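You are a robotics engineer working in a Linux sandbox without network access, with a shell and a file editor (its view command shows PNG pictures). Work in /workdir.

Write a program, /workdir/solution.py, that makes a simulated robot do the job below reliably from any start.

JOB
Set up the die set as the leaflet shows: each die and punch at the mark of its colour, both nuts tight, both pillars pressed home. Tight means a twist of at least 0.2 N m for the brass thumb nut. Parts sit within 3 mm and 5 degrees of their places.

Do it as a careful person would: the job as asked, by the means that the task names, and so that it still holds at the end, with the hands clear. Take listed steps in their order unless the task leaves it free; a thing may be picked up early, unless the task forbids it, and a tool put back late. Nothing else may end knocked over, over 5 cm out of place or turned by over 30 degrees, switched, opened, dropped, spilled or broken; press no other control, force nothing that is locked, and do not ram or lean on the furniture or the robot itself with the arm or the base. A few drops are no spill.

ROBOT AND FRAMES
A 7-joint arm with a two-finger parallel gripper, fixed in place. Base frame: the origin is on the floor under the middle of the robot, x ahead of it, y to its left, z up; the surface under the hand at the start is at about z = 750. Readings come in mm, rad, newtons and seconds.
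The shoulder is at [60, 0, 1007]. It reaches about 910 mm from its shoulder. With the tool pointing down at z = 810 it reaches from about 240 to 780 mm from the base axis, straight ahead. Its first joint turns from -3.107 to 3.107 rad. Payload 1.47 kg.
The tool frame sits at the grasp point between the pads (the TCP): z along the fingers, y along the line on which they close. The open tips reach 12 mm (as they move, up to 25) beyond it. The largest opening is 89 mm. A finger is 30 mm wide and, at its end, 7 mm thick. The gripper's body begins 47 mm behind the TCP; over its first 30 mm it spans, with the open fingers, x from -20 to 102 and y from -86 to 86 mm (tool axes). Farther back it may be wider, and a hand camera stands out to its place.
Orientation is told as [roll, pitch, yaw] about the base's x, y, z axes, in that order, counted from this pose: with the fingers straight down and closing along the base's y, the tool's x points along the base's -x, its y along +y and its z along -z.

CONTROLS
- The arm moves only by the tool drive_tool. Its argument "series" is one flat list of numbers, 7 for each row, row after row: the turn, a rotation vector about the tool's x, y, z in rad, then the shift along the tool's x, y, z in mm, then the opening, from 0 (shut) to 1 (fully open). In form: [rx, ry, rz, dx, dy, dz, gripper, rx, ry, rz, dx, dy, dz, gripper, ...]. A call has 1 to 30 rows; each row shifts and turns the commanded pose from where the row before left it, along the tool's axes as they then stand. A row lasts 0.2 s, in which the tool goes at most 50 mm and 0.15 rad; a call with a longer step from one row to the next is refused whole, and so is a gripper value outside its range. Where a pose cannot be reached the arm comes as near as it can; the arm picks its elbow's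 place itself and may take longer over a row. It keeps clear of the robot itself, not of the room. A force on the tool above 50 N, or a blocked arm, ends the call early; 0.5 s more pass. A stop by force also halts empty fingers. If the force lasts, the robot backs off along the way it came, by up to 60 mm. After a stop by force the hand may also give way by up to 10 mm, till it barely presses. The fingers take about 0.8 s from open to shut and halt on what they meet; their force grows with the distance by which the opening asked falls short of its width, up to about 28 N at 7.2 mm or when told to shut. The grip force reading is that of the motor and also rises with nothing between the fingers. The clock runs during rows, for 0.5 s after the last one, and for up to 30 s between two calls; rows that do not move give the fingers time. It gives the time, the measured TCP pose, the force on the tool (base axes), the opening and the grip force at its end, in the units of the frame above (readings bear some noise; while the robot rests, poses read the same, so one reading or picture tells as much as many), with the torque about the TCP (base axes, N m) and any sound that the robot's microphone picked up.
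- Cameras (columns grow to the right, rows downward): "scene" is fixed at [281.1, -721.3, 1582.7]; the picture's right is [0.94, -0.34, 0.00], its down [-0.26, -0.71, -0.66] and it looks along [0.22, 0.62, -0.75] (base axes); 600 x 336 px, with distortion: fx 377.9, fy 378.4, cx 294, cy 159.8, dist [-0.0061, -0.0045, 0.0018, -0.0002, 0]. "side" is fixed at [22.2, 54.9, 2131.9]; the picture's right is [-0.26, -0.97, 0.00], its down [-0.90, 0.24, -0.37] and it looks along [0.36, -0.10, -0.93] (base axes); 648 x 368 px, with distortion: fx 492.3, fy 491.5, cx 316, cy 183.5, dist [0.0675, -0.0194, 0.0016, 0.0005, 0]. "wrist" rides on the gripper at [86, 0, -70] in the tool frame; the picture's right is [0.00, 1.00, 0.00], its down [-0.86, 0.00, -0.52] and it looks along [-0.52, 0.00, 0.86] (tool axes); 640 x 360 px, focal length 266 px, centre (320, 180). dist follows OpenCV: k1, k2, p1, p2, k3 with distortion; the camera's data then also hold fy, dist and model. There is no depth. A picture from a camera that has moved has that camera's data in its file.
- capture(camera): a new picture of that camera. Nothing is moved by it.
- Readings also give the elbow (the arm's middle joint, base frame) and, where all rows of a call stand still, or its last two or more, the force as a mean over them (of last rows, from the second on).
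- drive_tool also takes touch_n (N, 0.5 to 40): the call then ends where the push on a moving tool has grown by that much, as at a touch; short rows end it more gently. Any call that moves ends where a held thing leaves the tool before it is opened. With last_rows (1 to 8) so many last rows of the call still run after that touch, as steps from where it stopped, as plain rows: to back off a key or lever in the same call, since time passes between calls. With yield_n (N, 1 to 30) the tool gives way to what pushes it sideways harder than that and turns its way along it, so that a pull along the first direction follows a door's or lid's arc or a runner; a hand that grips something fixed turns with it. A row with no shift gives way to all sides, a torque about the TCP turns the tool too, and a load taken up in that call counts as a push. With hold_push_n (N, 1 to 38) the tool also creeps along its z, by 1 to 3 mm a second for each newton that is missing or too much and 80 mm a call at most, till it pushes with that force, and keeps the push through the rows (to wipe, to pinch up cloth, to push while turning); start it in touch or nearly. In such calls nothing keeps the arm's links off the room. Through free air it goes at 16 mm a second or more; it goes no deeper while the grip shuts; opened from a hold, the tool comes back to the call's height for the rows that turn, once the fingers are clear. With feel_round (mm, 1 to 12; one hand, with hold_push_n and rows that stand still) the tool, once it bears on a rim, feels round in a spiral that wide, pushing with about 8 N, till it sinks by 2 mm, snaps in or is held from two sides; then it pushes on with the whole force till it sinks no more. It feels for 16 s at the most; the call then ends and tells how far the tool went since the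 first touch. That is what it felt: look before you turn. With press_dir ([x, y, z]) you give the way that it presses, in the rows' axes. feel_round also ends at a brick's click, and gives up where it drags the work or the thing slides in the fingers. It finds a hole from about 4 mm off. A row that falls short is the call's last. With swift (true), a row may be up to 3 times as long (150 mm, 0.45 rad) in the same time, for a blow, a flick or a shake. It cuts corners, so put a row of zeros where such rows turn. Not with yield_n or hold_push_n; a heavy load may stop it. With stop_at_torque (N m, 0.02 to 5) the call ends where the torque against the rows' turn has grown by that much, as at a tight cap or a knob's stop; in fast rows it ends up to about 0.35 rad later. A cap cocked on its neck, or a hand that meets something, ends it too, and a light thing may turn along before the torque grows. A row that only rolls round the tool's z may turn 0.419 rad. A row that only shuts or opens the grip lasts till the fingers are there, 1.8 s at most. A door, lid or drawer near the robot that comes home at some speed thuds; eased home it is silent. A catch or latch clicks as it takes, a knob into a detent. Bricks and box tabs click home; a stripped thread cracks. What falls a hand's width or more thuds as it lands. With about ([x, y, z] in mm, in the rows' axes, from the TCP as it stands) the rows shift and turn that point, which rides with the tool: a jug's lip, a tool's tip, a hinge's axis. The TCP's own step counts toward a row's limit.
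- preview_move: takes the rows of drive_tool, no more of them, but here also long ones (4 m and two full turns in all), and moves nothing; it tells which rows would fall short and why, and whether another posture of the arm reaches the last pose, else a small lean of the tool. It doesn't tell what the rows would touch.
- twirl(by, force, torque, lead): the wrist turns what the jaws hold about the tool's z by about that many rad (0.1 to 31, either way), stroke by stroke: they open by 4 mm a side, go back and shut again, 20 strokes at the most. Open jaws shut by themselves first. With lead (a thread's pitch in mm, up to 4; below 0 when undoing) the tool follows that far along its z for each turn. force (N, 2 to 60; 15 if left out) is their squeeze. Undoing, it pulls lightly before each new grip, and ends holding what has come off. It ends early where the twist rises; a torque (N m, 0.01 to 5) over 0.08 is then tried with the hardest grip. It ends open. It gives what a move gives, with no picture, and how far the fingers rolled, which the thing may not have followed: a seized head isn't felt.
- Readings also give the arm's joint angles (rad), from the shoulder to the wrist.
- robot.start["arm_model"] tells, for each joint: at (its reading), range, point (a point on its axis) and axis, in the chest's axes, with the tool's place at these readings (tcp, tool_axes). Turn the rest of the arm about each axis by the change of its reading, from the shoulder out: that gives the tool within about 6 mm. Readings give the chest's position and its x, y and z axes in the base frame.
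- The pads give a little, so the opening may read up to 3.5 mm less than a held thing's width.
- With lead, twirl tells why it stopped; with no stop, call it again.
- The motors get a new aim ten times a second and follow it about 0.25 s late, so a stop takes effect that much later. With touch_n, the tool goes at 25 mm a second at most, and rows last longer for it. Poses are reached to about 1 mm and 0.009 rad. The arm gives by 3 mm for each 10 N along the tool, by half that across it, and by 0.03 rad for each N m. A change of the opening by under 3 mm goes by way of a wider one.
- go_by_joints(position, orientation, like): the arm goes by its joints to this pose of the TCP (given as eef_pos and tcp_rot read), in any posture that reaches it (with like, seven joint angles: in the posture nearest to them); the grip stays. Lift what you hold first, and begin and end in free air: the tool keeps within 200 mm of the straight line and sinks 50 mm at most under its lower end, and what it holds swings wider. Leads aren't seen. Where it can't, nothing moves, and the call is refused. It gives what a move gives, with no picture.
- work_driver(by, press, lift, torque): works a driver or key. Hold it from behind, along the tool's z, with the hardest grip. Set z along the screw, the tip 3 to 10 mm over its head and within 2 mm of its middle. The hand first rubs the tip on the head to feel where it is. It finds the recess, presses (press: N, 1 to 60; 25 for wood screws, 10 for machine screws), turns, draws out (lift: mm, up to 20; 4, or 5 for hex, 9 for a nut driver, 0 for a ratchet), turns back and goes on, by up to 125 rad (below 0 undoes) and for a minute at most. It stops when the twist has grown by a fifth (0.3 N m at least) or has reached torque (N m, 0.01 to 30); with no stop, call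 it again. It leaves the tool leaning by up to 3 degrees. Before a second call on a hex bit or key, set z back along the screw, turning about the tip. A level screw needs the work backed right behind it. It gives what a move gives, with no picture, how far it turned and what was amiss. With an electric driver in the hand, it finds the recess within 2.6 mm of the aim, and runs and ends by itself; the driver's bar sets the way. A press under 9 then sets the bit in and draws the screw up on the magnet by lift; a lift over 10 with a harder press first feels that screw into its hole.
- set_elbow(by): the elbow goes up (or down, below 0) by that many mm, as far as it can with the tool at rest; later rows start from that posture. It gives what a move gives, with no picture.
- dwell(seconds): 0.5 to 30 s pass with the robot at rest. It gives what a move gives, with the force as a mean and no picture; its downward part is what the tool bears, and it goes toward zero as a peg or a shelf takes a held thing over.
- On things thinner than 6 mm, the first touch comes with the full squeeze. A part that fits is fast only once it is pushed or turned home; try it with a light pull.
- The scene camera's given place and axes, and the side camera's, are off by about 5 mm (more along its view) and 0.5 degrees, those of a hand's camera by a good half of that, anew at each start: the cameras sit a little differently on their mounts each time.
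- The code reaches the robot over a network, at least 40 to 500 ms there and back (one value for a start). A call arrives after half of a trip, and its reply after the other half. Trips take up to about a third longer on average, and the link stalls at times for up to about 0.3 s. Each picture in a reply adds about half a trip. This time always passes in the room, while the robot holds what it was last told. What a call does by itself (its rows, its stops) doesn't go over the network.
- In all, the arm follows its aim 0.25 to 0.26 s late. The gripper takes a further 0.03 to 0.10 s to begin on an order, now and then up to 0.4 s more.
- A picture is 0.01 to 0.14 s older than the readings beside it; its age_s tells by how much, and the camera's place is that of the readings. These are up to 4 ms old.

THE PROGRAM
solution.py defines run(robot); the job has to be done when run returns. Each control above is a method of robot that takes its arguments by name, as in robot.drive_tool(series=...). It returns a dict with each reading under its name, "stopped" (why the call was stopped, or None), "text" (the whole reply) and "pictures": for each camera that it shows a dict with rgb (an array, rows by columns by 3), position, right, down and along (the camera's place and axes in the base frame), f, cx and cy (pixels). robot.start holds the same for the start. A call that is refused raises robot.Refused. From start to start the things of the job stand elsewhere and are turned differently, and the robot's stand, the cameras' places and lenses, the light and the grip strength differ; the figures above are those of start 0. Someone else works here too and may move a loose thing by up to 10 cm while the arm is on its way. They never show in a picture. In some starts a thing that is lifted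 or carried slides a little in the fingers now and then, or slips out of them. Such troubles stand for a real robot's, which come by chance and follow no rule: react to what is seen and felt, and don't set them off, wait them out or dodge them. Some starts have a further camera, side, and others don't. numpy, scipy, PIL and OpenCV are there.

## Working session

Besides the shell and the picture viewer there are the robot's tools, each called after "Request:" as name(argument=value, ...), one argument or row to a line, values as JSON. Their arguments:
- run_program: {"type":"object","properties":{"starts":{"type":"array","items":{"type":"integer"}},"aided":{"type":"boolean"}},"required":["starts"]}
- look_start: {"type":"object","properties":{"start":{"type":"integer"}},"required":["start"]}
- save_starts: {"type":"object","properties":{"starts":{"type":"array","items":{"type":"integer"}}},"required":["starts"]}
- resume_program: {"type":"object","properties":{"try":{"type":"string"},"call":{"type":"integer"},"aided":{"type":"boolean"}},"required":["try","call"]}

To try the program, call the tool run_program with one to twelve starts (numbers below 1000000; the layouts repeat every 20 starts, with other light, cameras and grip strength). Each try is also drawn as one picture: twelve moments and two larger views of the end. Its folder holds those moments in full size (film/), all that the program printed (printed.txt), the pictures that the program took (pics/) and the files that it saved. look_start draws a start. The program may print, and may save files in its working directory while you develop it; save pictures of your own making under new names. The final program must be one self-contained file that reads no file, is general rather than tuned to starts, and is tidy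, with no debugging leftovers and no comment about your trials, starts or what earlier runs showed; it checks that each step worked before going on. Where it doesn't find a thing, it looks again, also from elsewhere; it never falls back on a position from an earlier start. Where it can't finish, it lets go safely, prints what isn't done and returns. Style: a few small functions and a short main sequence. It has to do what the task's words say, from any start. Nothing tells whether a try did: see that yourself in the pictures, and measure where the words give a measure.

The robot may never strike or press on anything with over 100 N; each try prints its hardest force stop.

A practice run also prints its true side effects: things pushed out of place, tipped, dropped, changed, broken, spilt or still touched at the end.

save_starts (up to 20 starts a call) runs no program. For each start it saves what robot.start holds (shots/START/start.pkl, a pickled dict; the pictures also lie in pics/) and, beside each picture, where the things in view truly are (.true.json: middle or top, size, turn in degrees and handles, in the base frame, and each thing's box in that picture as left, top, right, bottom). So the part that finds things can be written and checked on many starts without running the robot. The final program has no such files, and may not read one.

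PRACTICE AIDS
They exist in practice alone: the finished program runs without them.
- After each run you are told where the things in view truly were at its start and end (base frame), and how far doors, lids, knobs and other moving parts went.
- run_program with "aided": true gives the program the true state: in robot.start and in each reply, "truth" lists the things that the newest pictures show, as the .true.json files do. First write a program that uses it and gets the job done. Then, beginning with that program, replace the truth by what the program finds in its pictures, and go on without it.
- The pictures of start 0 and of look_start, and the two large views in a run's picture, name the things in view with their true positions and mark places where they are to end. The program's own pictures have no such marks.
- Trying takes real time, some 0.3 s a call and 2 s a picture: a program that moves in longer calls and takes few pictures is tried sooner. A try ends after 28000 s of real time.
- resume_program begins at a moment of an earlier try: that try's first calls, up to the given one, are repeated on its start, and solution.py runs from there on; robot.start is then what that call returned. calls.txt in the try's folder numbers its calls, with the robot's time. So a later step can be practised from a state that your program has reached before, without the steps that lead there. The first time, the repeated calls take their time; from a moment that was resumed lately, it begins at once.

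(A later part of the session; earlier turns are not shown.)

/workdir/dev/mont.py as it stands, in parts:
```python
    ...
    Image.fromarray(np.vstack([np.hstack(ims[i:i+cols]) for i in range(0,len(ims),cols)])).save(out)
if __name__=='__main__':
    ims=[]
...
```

View /workdir/tmp/a.png

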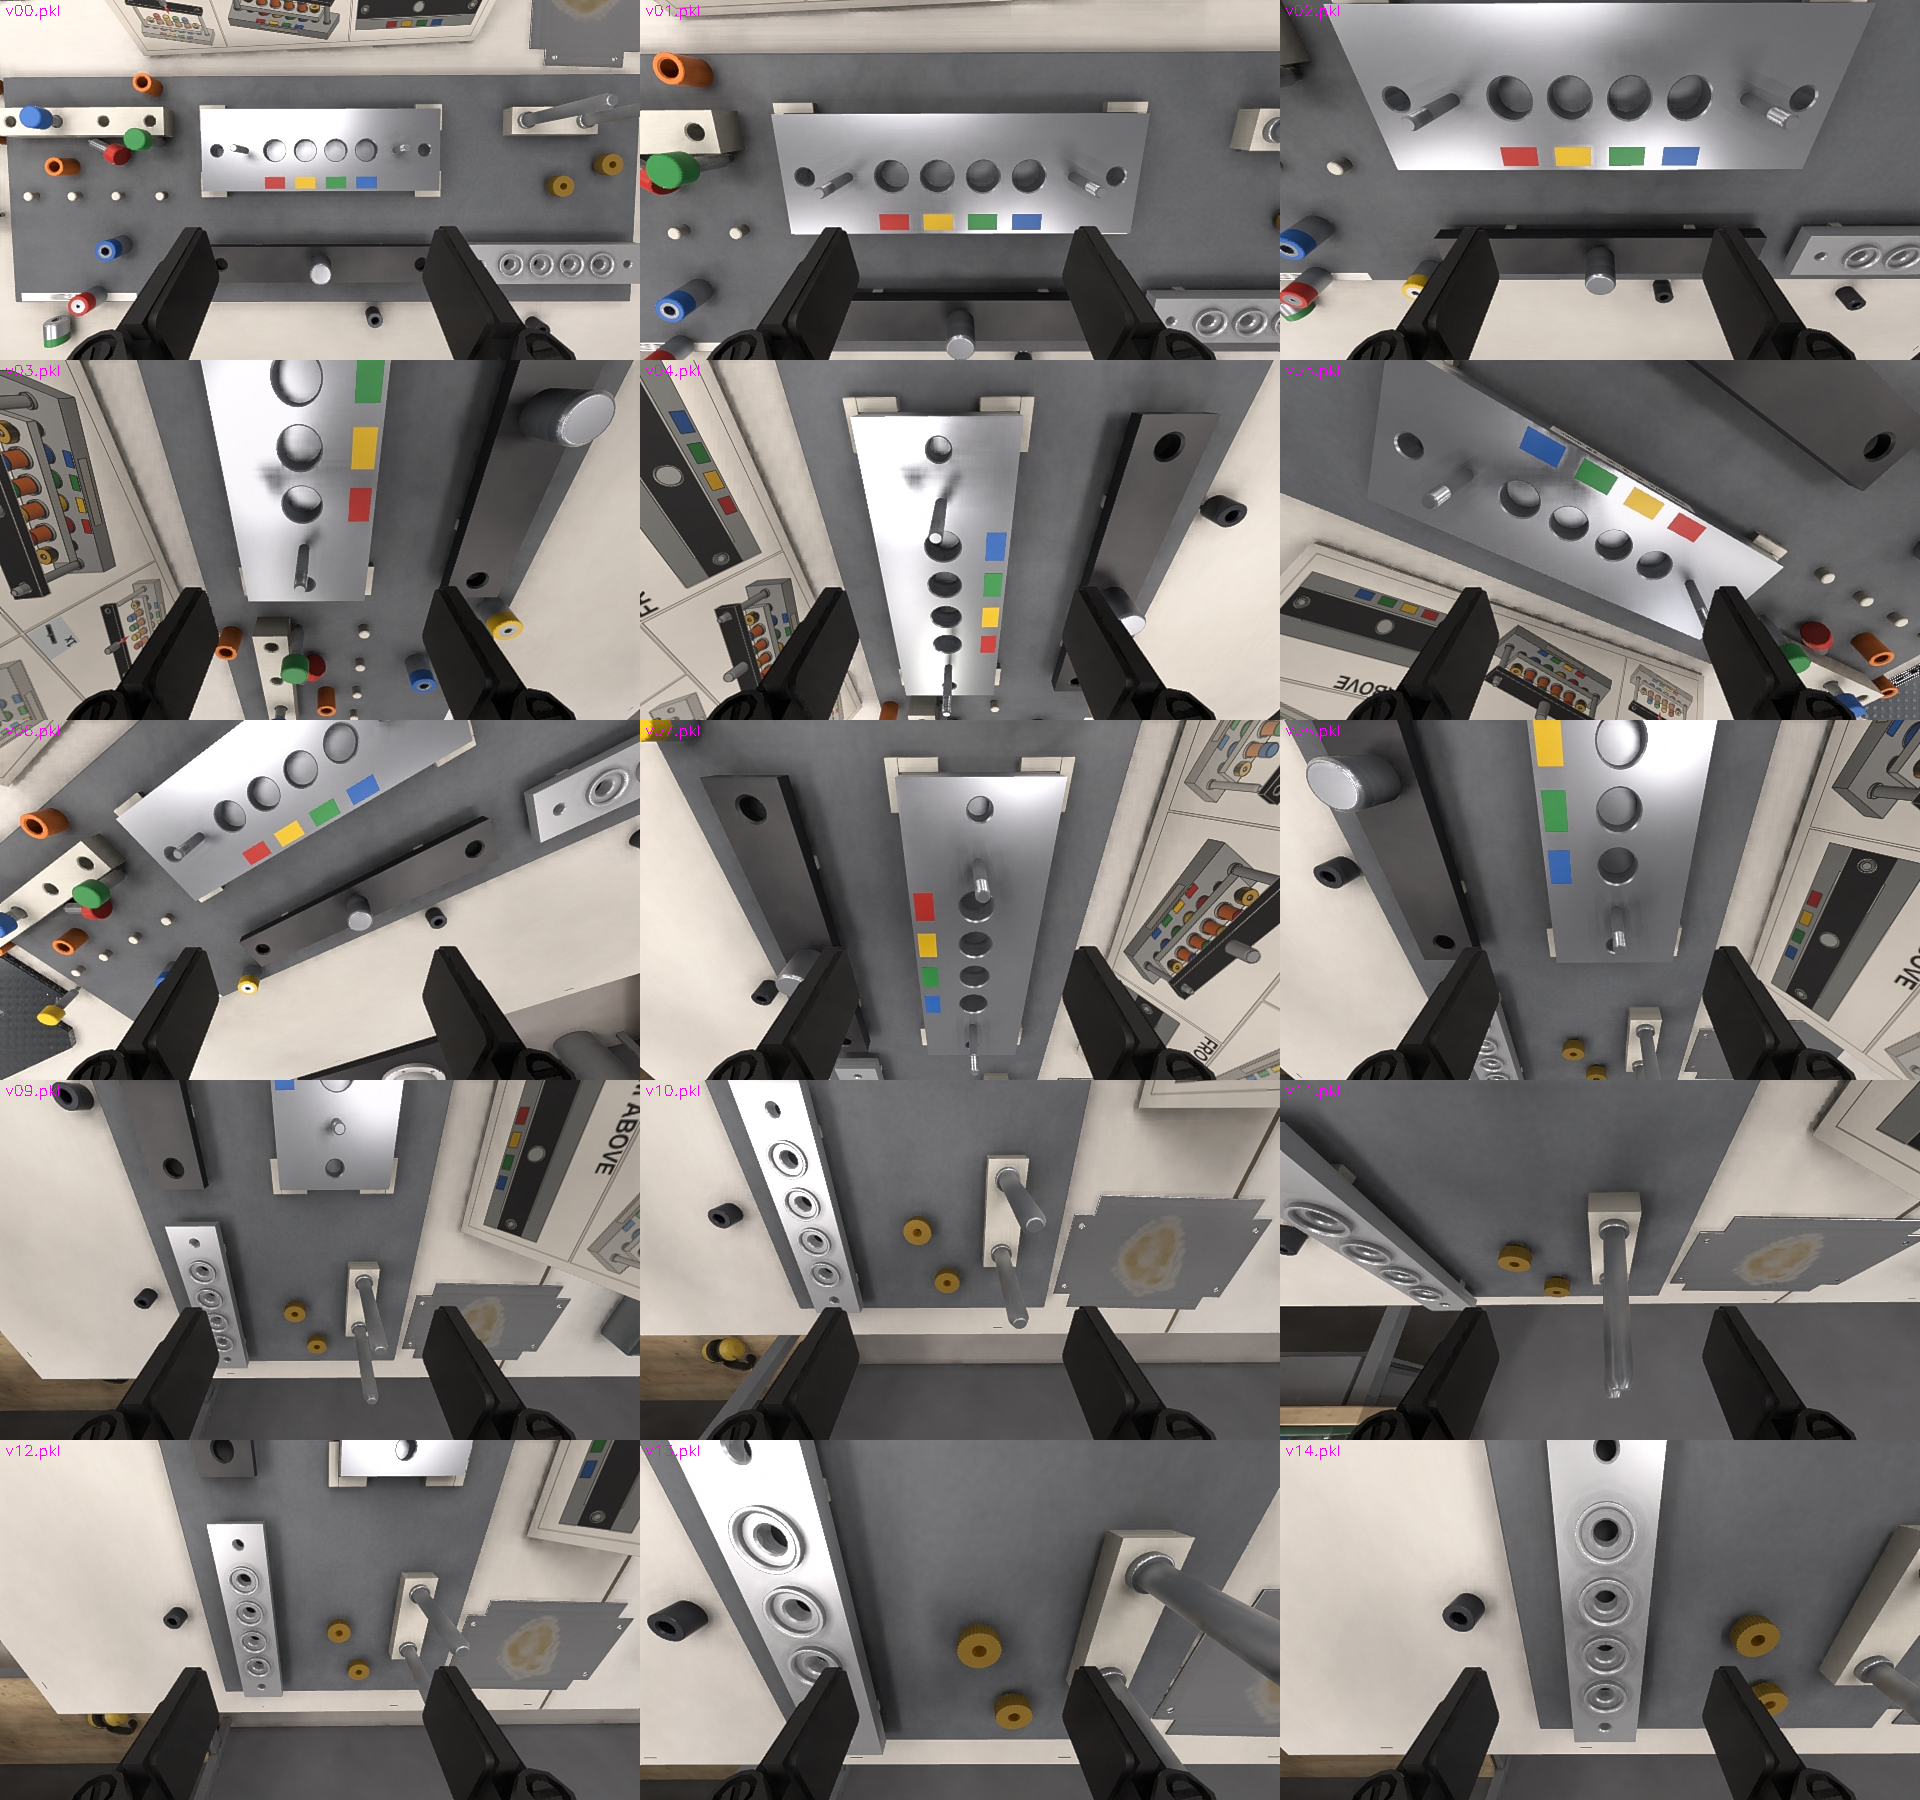

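View /workdir/tmp/b.png

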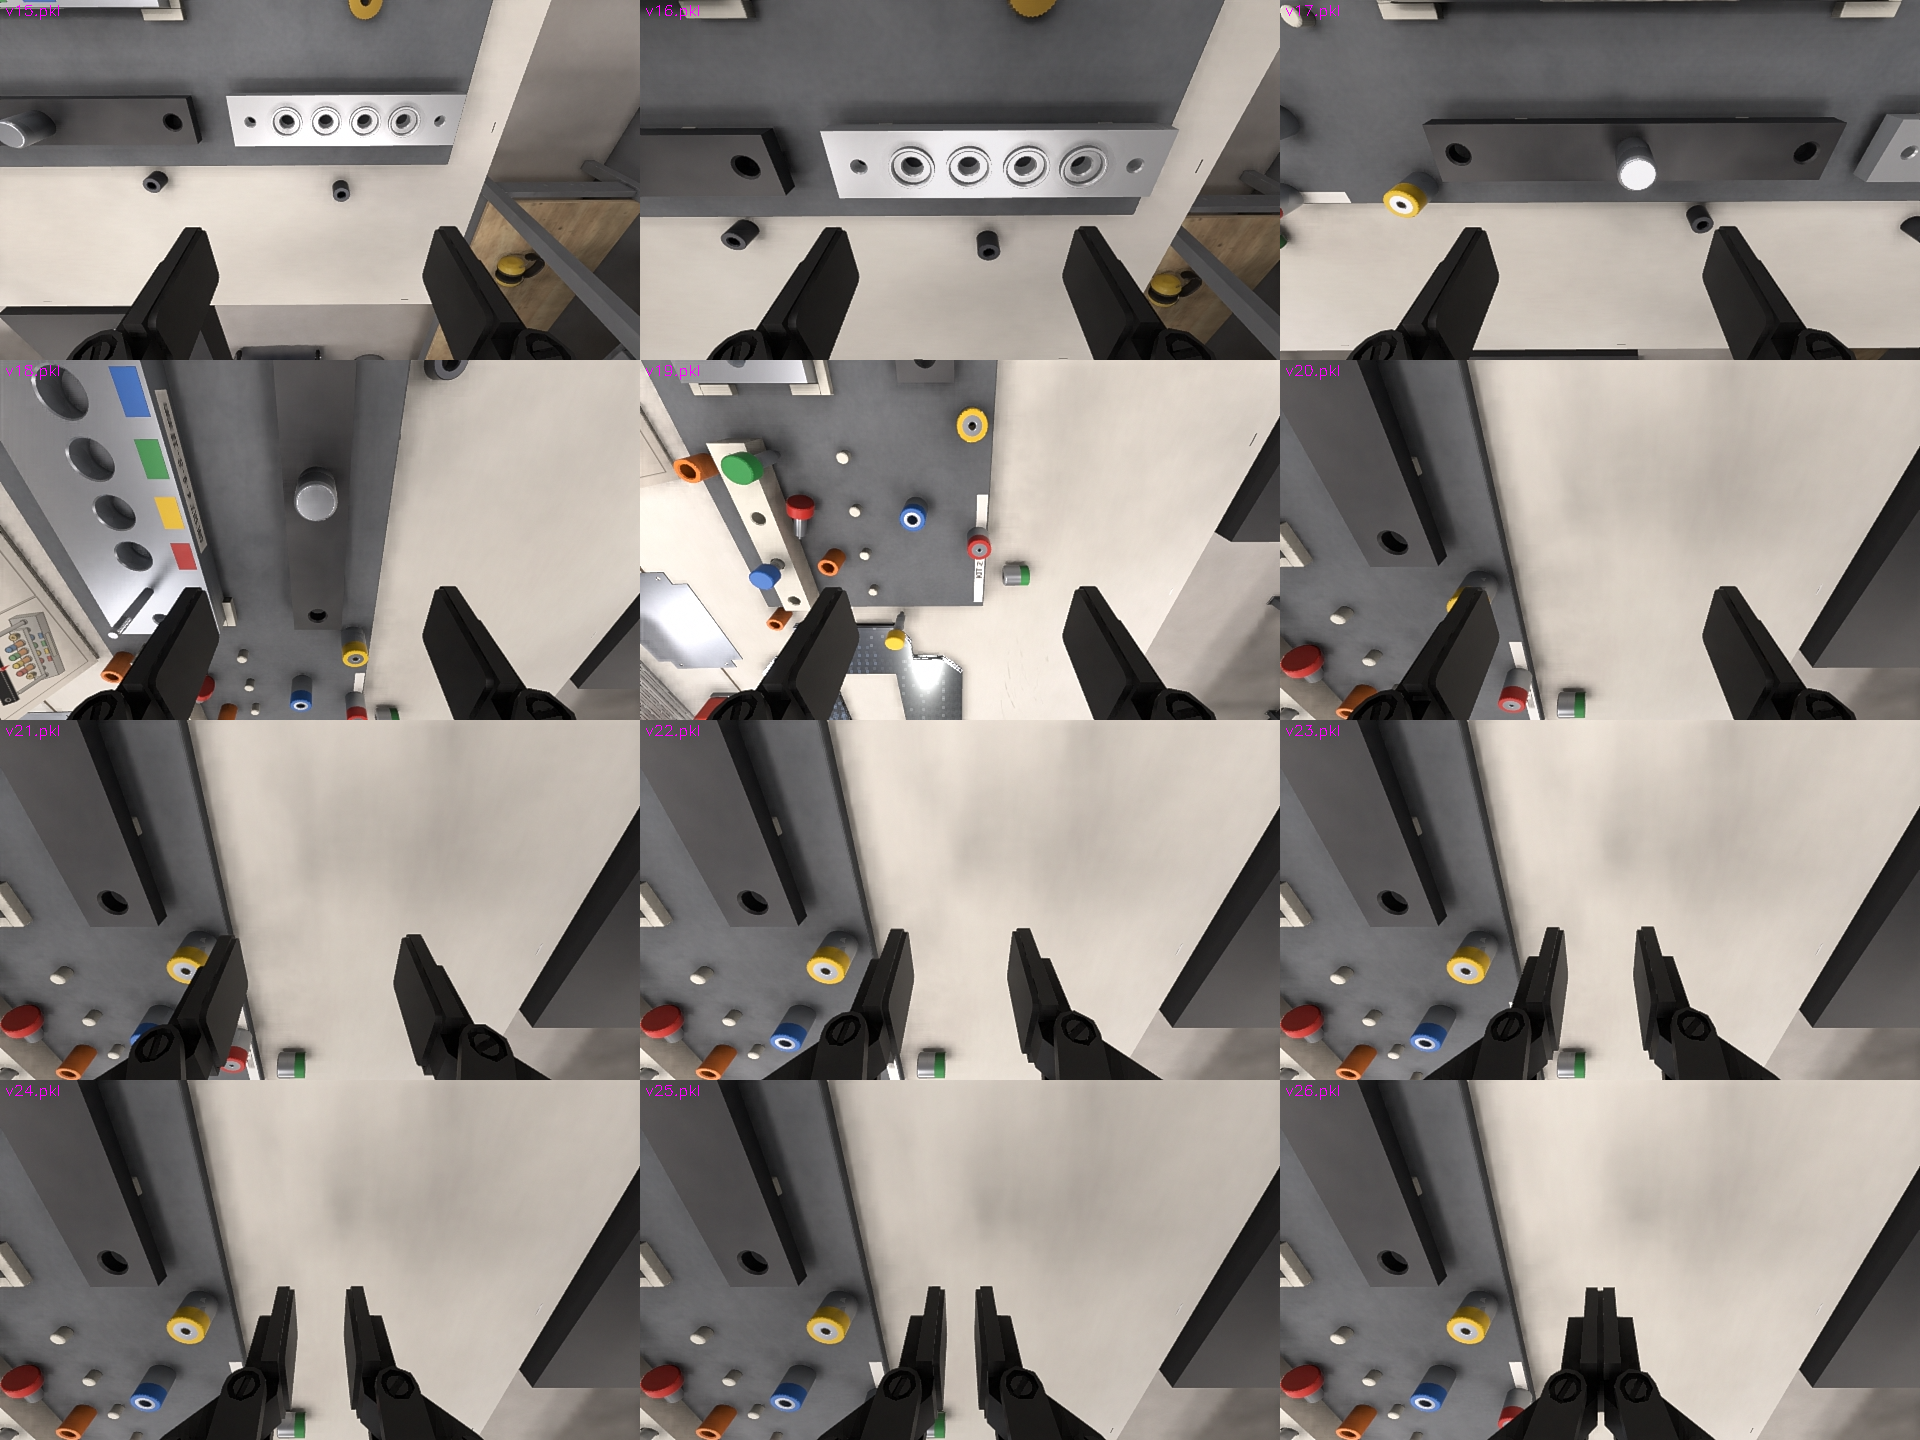

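```bash
cd /workdir; cat > dev/geo.py <<'E'
import pickle,numpy as np,cv2,glob
from scipy.spatial.transform import Rotation as Rot
from scipy.optimize import least_squares
from scipy import ndimage as ni
from PIL import Image
np.set_printoptions(precision=3,suppress=True,linewidth=150)
def load(f):
    o=pickle.load(open(f,'rb')); p=o['pictures']['wrist']; p['rd']=o.get('rd'); return p
def cam(p,he=np.zeros(7)):
    R=np.array([p['right'],p['down'],p['along']]).T; R=Rot.from_matrix(R).as_matrix()
    return p['position']+R@he[:3],R@Rot.from_rotvec(he[3:6]).as_matrix(),p['f']*(1+he[6])
def proj(p,X,he=np.zeros(7)):
    c,R,f=cam(p,he); Y=(np.asarray(X,float)-c)@R
    return Y[...,:2]/Y[...,2:]*f+[p['cx']-.5,p['cy']-.5]
def ray(p,uv,he=np.zeros(7)):
    c,R,f=cam(p,he); uv=np.asarray(uv,float); d=(uv-[p['cx']-.5,p['cy']-.5])/f
    return c,np.concatenate([d,np.ones(d.shape[:-1]+(1,))],-1)@R.T
def onz(p,uv,z,he=np.zeros(7)):
    c,d=ray(p,uv,he); return c+d*((z-c[2])/d[...,2:])
def ortho(p,x0,x1,y0,y1,z,s,he=np.zeros(7)):
    X,Y=np.meshgrid(np.arange(x1,x0,-s),np.arange(y1,y0,-s),indexing='ij')
    uv=proj(p,np.stack([X,Y,0*X+z],-1),he).astype('f4')
    return cv2.remap(p['rgb'],uv[...,0],uv[...,1],cv2.INTER_CUBIC),X,Y
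E
cat > tmp/cal.py <<'E'
import sys; sys.path.insert(0,'dev')
from geo import *
V=[load(f) for f in sorted(glob.glob('runs/004_start0/v*.pkl'))]
V+=[load(f'runs/003_start0/{s}.pkl') for s in 'aefgh']
R0=np.diag([-1.,1,-1])
for p in V[:6]:
    Rt=Rot.from_euler('xyz',p['rd']['tcp_rot']).as_matrix()@R0; c,R,f=cam(p)
    print(Rt.T@(c-p['rd']['eef_pos']),(Rt.T@R).ravel())
M=np.array([onz(V[1],uv,787) for uv in [(254,222),(298,222),(342,222),(386,222)]]);print(M)
he=np.zeros(7)
for it in range(3):
    obs=[]
    for i,p in enumerate(V):
        for k,m in enumerate(M):
            im,X,Y=ortho(p,m[0]-14,m[0]+14,m[1]-17,m[1]+17,m[2],.25,he)
            if im.max(2).min()<45: continue
            im=im.astype(float); ch=im.max(2)-im.min(2); hi=np.percentile(ch,90); lo=np.percentile(ch,30)
            if hi<50: continue
            w=np.clip((ch-lo)/(hi-lo)*2-.5,0,1)
            if w[[0,-1]].max()>.5 or w[:,[0,-1]].max()>.5: continue
            c=np.array([(w*X).sum()/w.sum(),(w*Y).sum()/w.sum(),m[2]])
            sz=[np.sqrt(12*(w*(A-a)**2).sum()/w.sum()) for A,a in((X,c[0]),(Y,c[1]))]
            obs.append((i,k,proj(p,c,he),sz))
    def res(x): return np.concatenate([proj(V[i],x[7:].reshape(4,3)[k],x[:7])-uv for i,k,uv,_ in obs])
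    r=least_squares(res,np.r_[he,M.ravel()],loss='soft_l1',f_scale=.3); he=r.x[:7]; M=r.x[7:].reshape(4,3)
    print(len(obs),he[:3],he[3:]*1000,M,r.fun.std())
for o,e in zip(obs,r.fun.reshape(-1,2)): print(o[0],o[1],e,np.round(o[3],1))
np.save('tmp/he0.npy',he)
E
python3 tmp/cal.py
```

```text
[ 85.578  -1.197 -70.09 ] [-0.001 -0.856 -0.517  1.    -0.001  0.001 -0.001 -0.517  0.856]
[ 85.714  -0.343 -69.996] [-0.001 -0.856 -0.517  1.    -0.001 -0.    -0.001 -0.517  0.856]
[ 85.912  -0.492 -69.743] [-0.002 -0.856 -0.518  1.    -0.001 -0.001  0.    -0.518  0.856]
[ 85.9     0.378 -69.601] [-0.002 -0.855 -0.518  1.    -0.002 -0.    -0.001 -0.518  0.855]
[ 85.261   0.178 -69.471] [-0.001 -0.856 -0.516  1.    -0.002 -0.    -0.001 -0.516  0.856]
[ 86.231   0.613 -69.526] [-0.    -0.856 -0.517  1.    -0.001  0.001 -0.001 -0.517  0.856]
[[ 624.65   -40.296  787.   ]
 [ 624.713  -76.673  787.   ]
 [ 624.776 -113.029  787.   ]
 [ 624.839 -149.363  787.   ]]
50 [0.36  1.293 4.117] [-0.586 -2.334  3.866  0.013] [[ 623.465  -40.348  785.541]
 [ 623.489  -76.332  785.578]
 [ 623.498 -112.388  785.468]
 [ 623.515 -148.332  785.523]] 0.16949090186189364
47 [0.305 1.32  4.023] [-0.458 -2.119  3.873  0.43 ] [[ 623.472  -40.353  785.528]
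 [ 623.489  -76.328  785.595]
 [ 623.486 -112.377  785.474]
 [ 623.54  -148.299  785.529]] 0.1682596865259374
48 [0.307 1.305 4.125] [-0.538 -2.108  3.892 -0.035] [[ 623.471  -40.354  785.528]
 [ 623.488  -76.328  785.594]
 [ 623.484 -112.378  785.47 ]
 [ 623.515 -148.332  785.522]] 0.17185491995304572
0 0 [-0.014 -0.161] [13.5 23.2]
0 1 [ 0.045 -0.209] [13.4 23.6]
0 2 [-0.005 -0.125] [13.1 23.1]
0 3 [ 0.052 -0.101] [13.6 23.8]
1 0 [-0.131  0.206] [13.7 23.7]
1 1 [0.003 0.228] [13.8 23.6]
1 2 [-0.105  0.233] [13.1 23. ]
1 3 [-0.302  0.182] [13.3 23.2]
2 0 [-0.11   0.128] [13.8 23.6]
2 1 [0.106 0.179] [13.9 23.6]
2 2 [0.038 0.119] [13.5 23.3]
2 3 [-0.448  0.092] [13.5 23.5]
3 0 [ 0.01  -0.337] [13.8 23.9]
3 1 [-0.049 -0.166] [13.9 23.9]
4 0 [0.194 0.023] [13.7 23.8]
4 1 [0.224 0.137] [13.8 23.7]
4 2 [ 0.237 -0.109] [13.7 23.6]
4 3 [ 0.237 -0.177] [13.8 23.8]
5 0 [-0.247 -0.255] [13.5 23.4]
5 1 [-0.154 -0.155] [13.5 23.4]
5 3 [-0.202 -0.259] [13.8 23.8]
6 0 [ 0.016 -0.066] [13.7 23.6]
6 1 [-0.083 -0.045] [13.8 23.7]
6 2 [-0.   -0.12] [13.6 23.5]
6 3 [-0.06  -0.095] [13.8 23.7]
7 0 [ 0.082 -0.026] [13.8 23.8]
7 1 [ 0.031 -0.176] [13.9 23.8]
7 2 [ 0.026 -0.054] [13.6 23.6]
7 3 [ 0.094 -0.047] [13.8 23.9]
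8 2 [-0.064  0.112] [13.7 23.8]
8 3 [-0.039  0.028] [13.9 24. ]
18 0 [-0.103  0.041] [13.6 23.6]
18 1 [-0.187 -0.037] [13.8 23.7]
18 2 [-0.066 -0.015] [13.6 23.6]
27 0 [ 0.337 -0.063] [12.7 22.7]
27 1 [0.293 0.035] [13.2 22.8]
27 2 [0.407 0.014] [13.2 22.7]
27 3 [0.372 0.043] [13.8 23.3]
28 0 [0.104 0.205] [13.3 23.4]
28 1 [0.385 0.127] [13.7 23.6]
28 2 [0.368 0.146] [13.7 23.6]
28 3 [0.36  0.201] [14.  23.9]
29 1 [0.015 0.047] [13.6 23.6]
29 2 [-0.22   0.021] [13.4 23.3]
29 3 [-0.203  0.141] [13.4 23.3]
30 1 [ 0.005 -0.188] [13.6 23.6]
31 0 [ 0.024 -0.037] [13.9 23.8]
31 3 [-0.271  0.093] [14.  23.9]
```

```bash
cd /workdir; cat > tmp/o.py <<'E'
import sys; sys.path.insert(0,'dev')
from geo import *
V=[load(f) for f in sorted(glob.glob('runs/004_start0/v*.pkl'))]
V+=[load(f'runs/003_start0/{s}.pkl') for s in 'aefghij']
he=np.load('tmp/he0.npy')
def og(i,x0,x1,y0,y1,z,s,step=10):
    im,X,Y=ortho(V[i],x0,x1,y0,y1,z,s,he); o=im.copy()
    for x in range(int(np.ceil(x0/step))*step,x1,step):
        r=int(round((x1-x)/s)); o[r:r+1]=(0,255,255); cv2.putText(im,str(x),(0,r),0,.35,(255,0,255))
    for y in range(int(np.ceil(y0/step))*step,y1,step):
        r=int(round((y1-y)/s)); o[:,r:r+1]=(0,255,255); cv2.putText(im,str(y),(r,10),0,.35,(255,0,255))
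    return np.where((im==(255,0,255)).all(2)[...,None],im,(.75*im+.25*o).astype('u1'))
if __name__=='__main__':
    Image.fromarray(np.vstack([og(i,600,720,-250,60,785.5,.2) for i in (1,2,28)])).save('tmp/a.png')
E
python3 tmp/o.py
```

```text
(no output)
```

View /workdir/tmp/a.png

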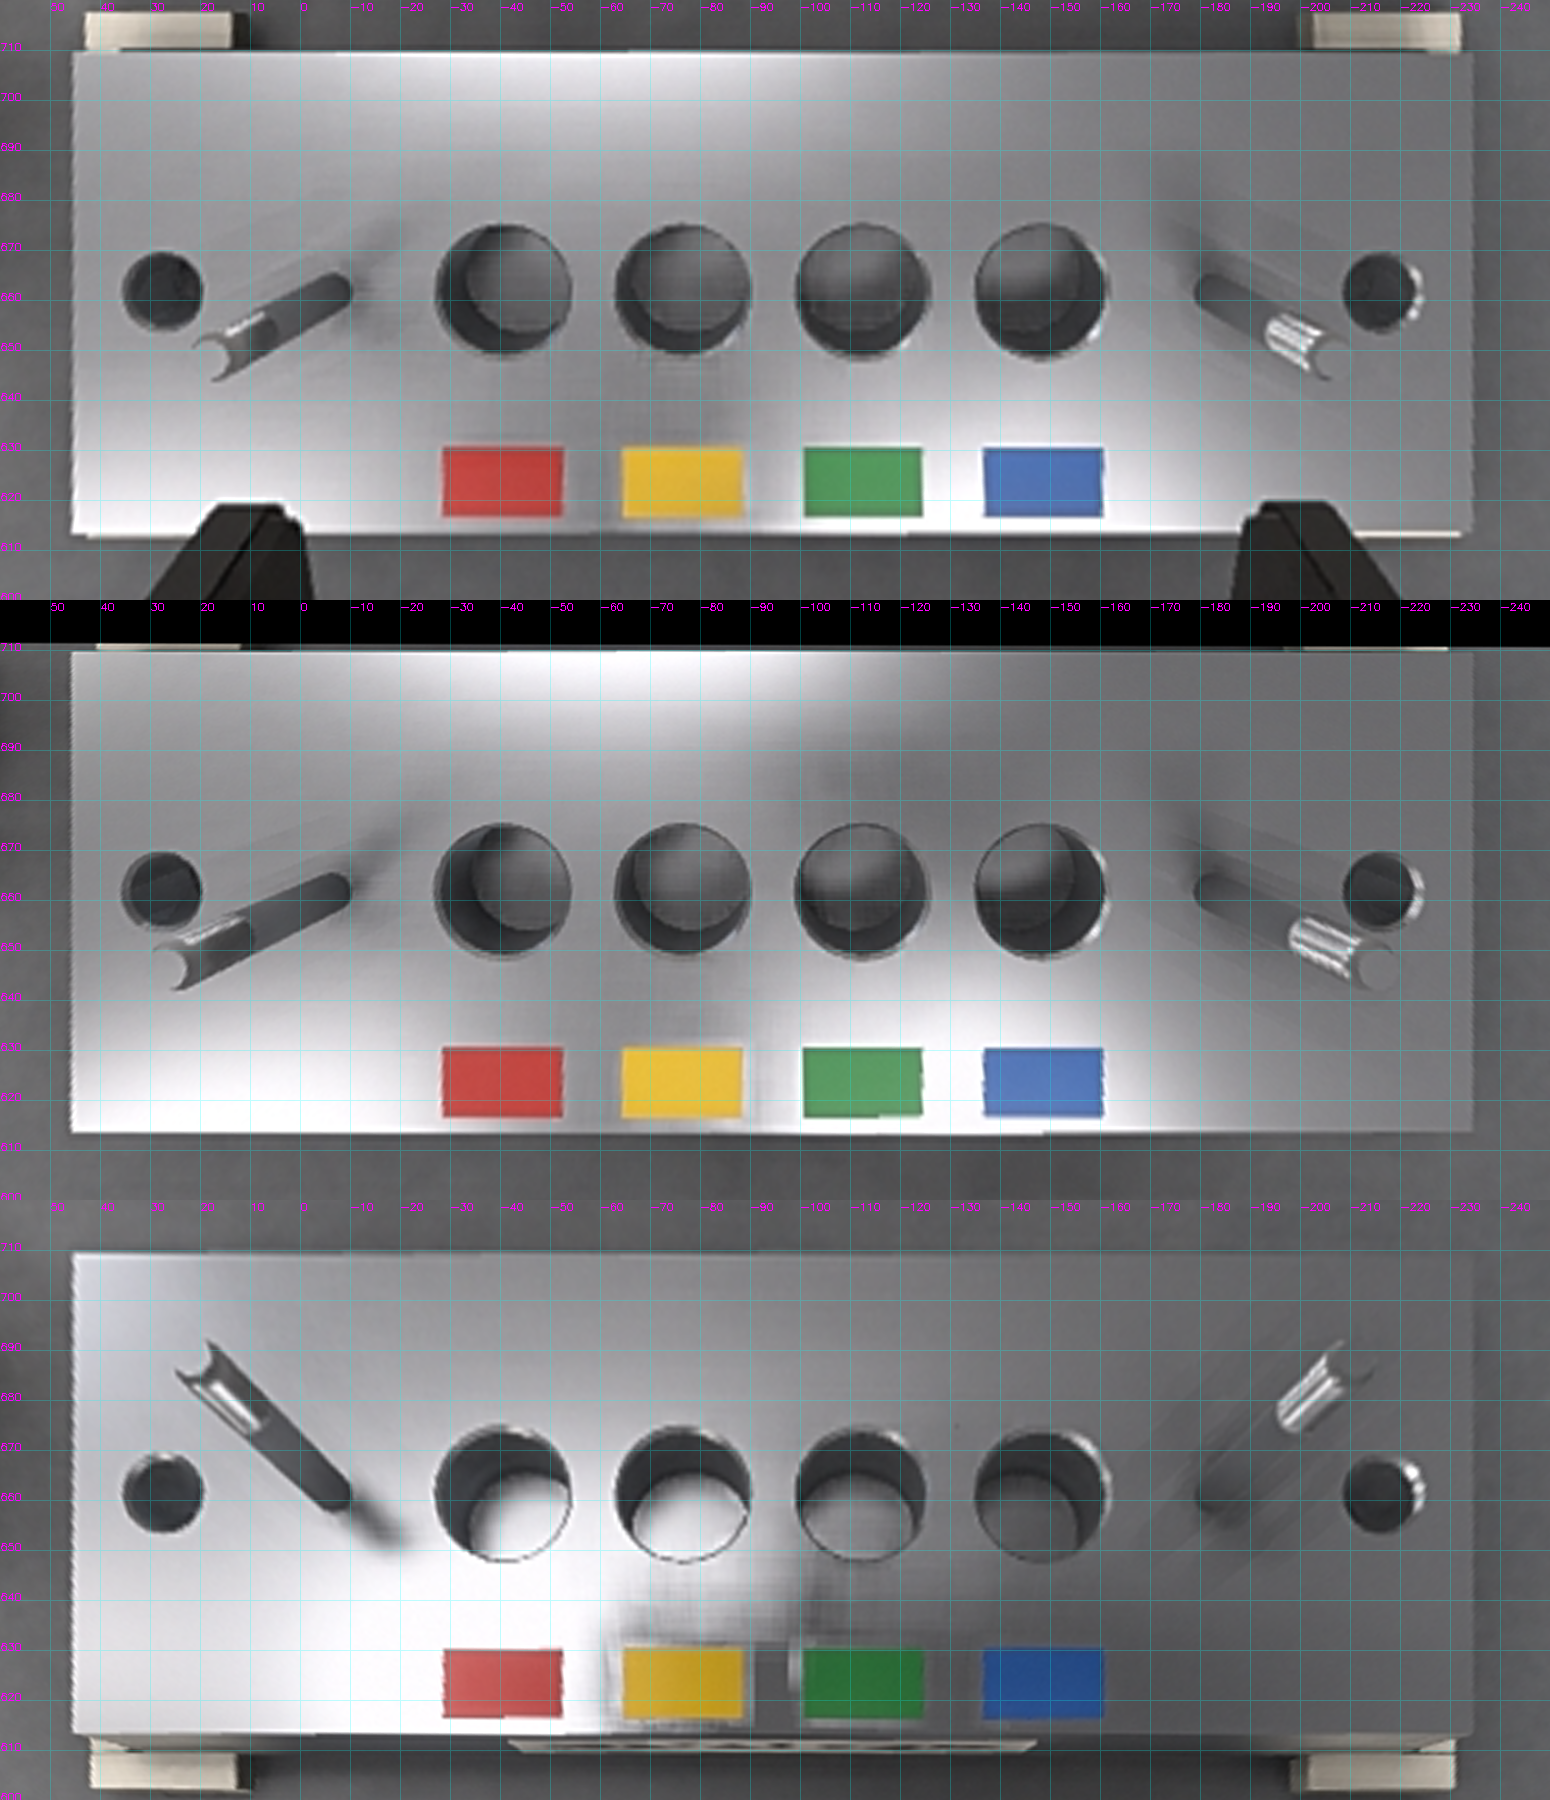

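```bash
cd /workdir; cat > tmp/o2.py <<'E'
import sys; sys.path.insert(0,'tmp')
from o import *
def tri(obs):
    A=np.zeros((3,3));b=np.zeros(3)
    for i,X in obs:
        c=cam(V[i],he)[0]
        d=np.array(X)-c if len(X)==3 else ray(V[i],X,he)[1]
        d=d/np.linalg.norm(d);M=np.eye(3)-np.outer(d,d);A+=M;b+=M@c
    return np.linalg.solve(A,b)
if __name__=='__main__':
    print('stud top',tri([(1,(648.5,17.3,785.5)),(2,(646.4,27.3,785.5)),(28,(690,21.5,785.5))]))
    a=np.vstack([og(16,490,560,-500,-260,782,.2),og(14,490,560,-500,-260,782,.2),og(17,490,560,-180,60,780,.2),og(10,600,730,-500,-260,778,.2),og(12,600,730,-500,-260,778,.2)])
    Image.fromarray(a).save('tmp/a.png')
    a=np.vstack([og(0,400,900,-560,360,762,.5,20),og(27,400,900,-560,360,762,.5,20)])
    Image.fromarray(a).save('tmp/b.png')
E
python3 tmp/o2.py
```

```text
stud top [662.006  -7.23  830.454]
```

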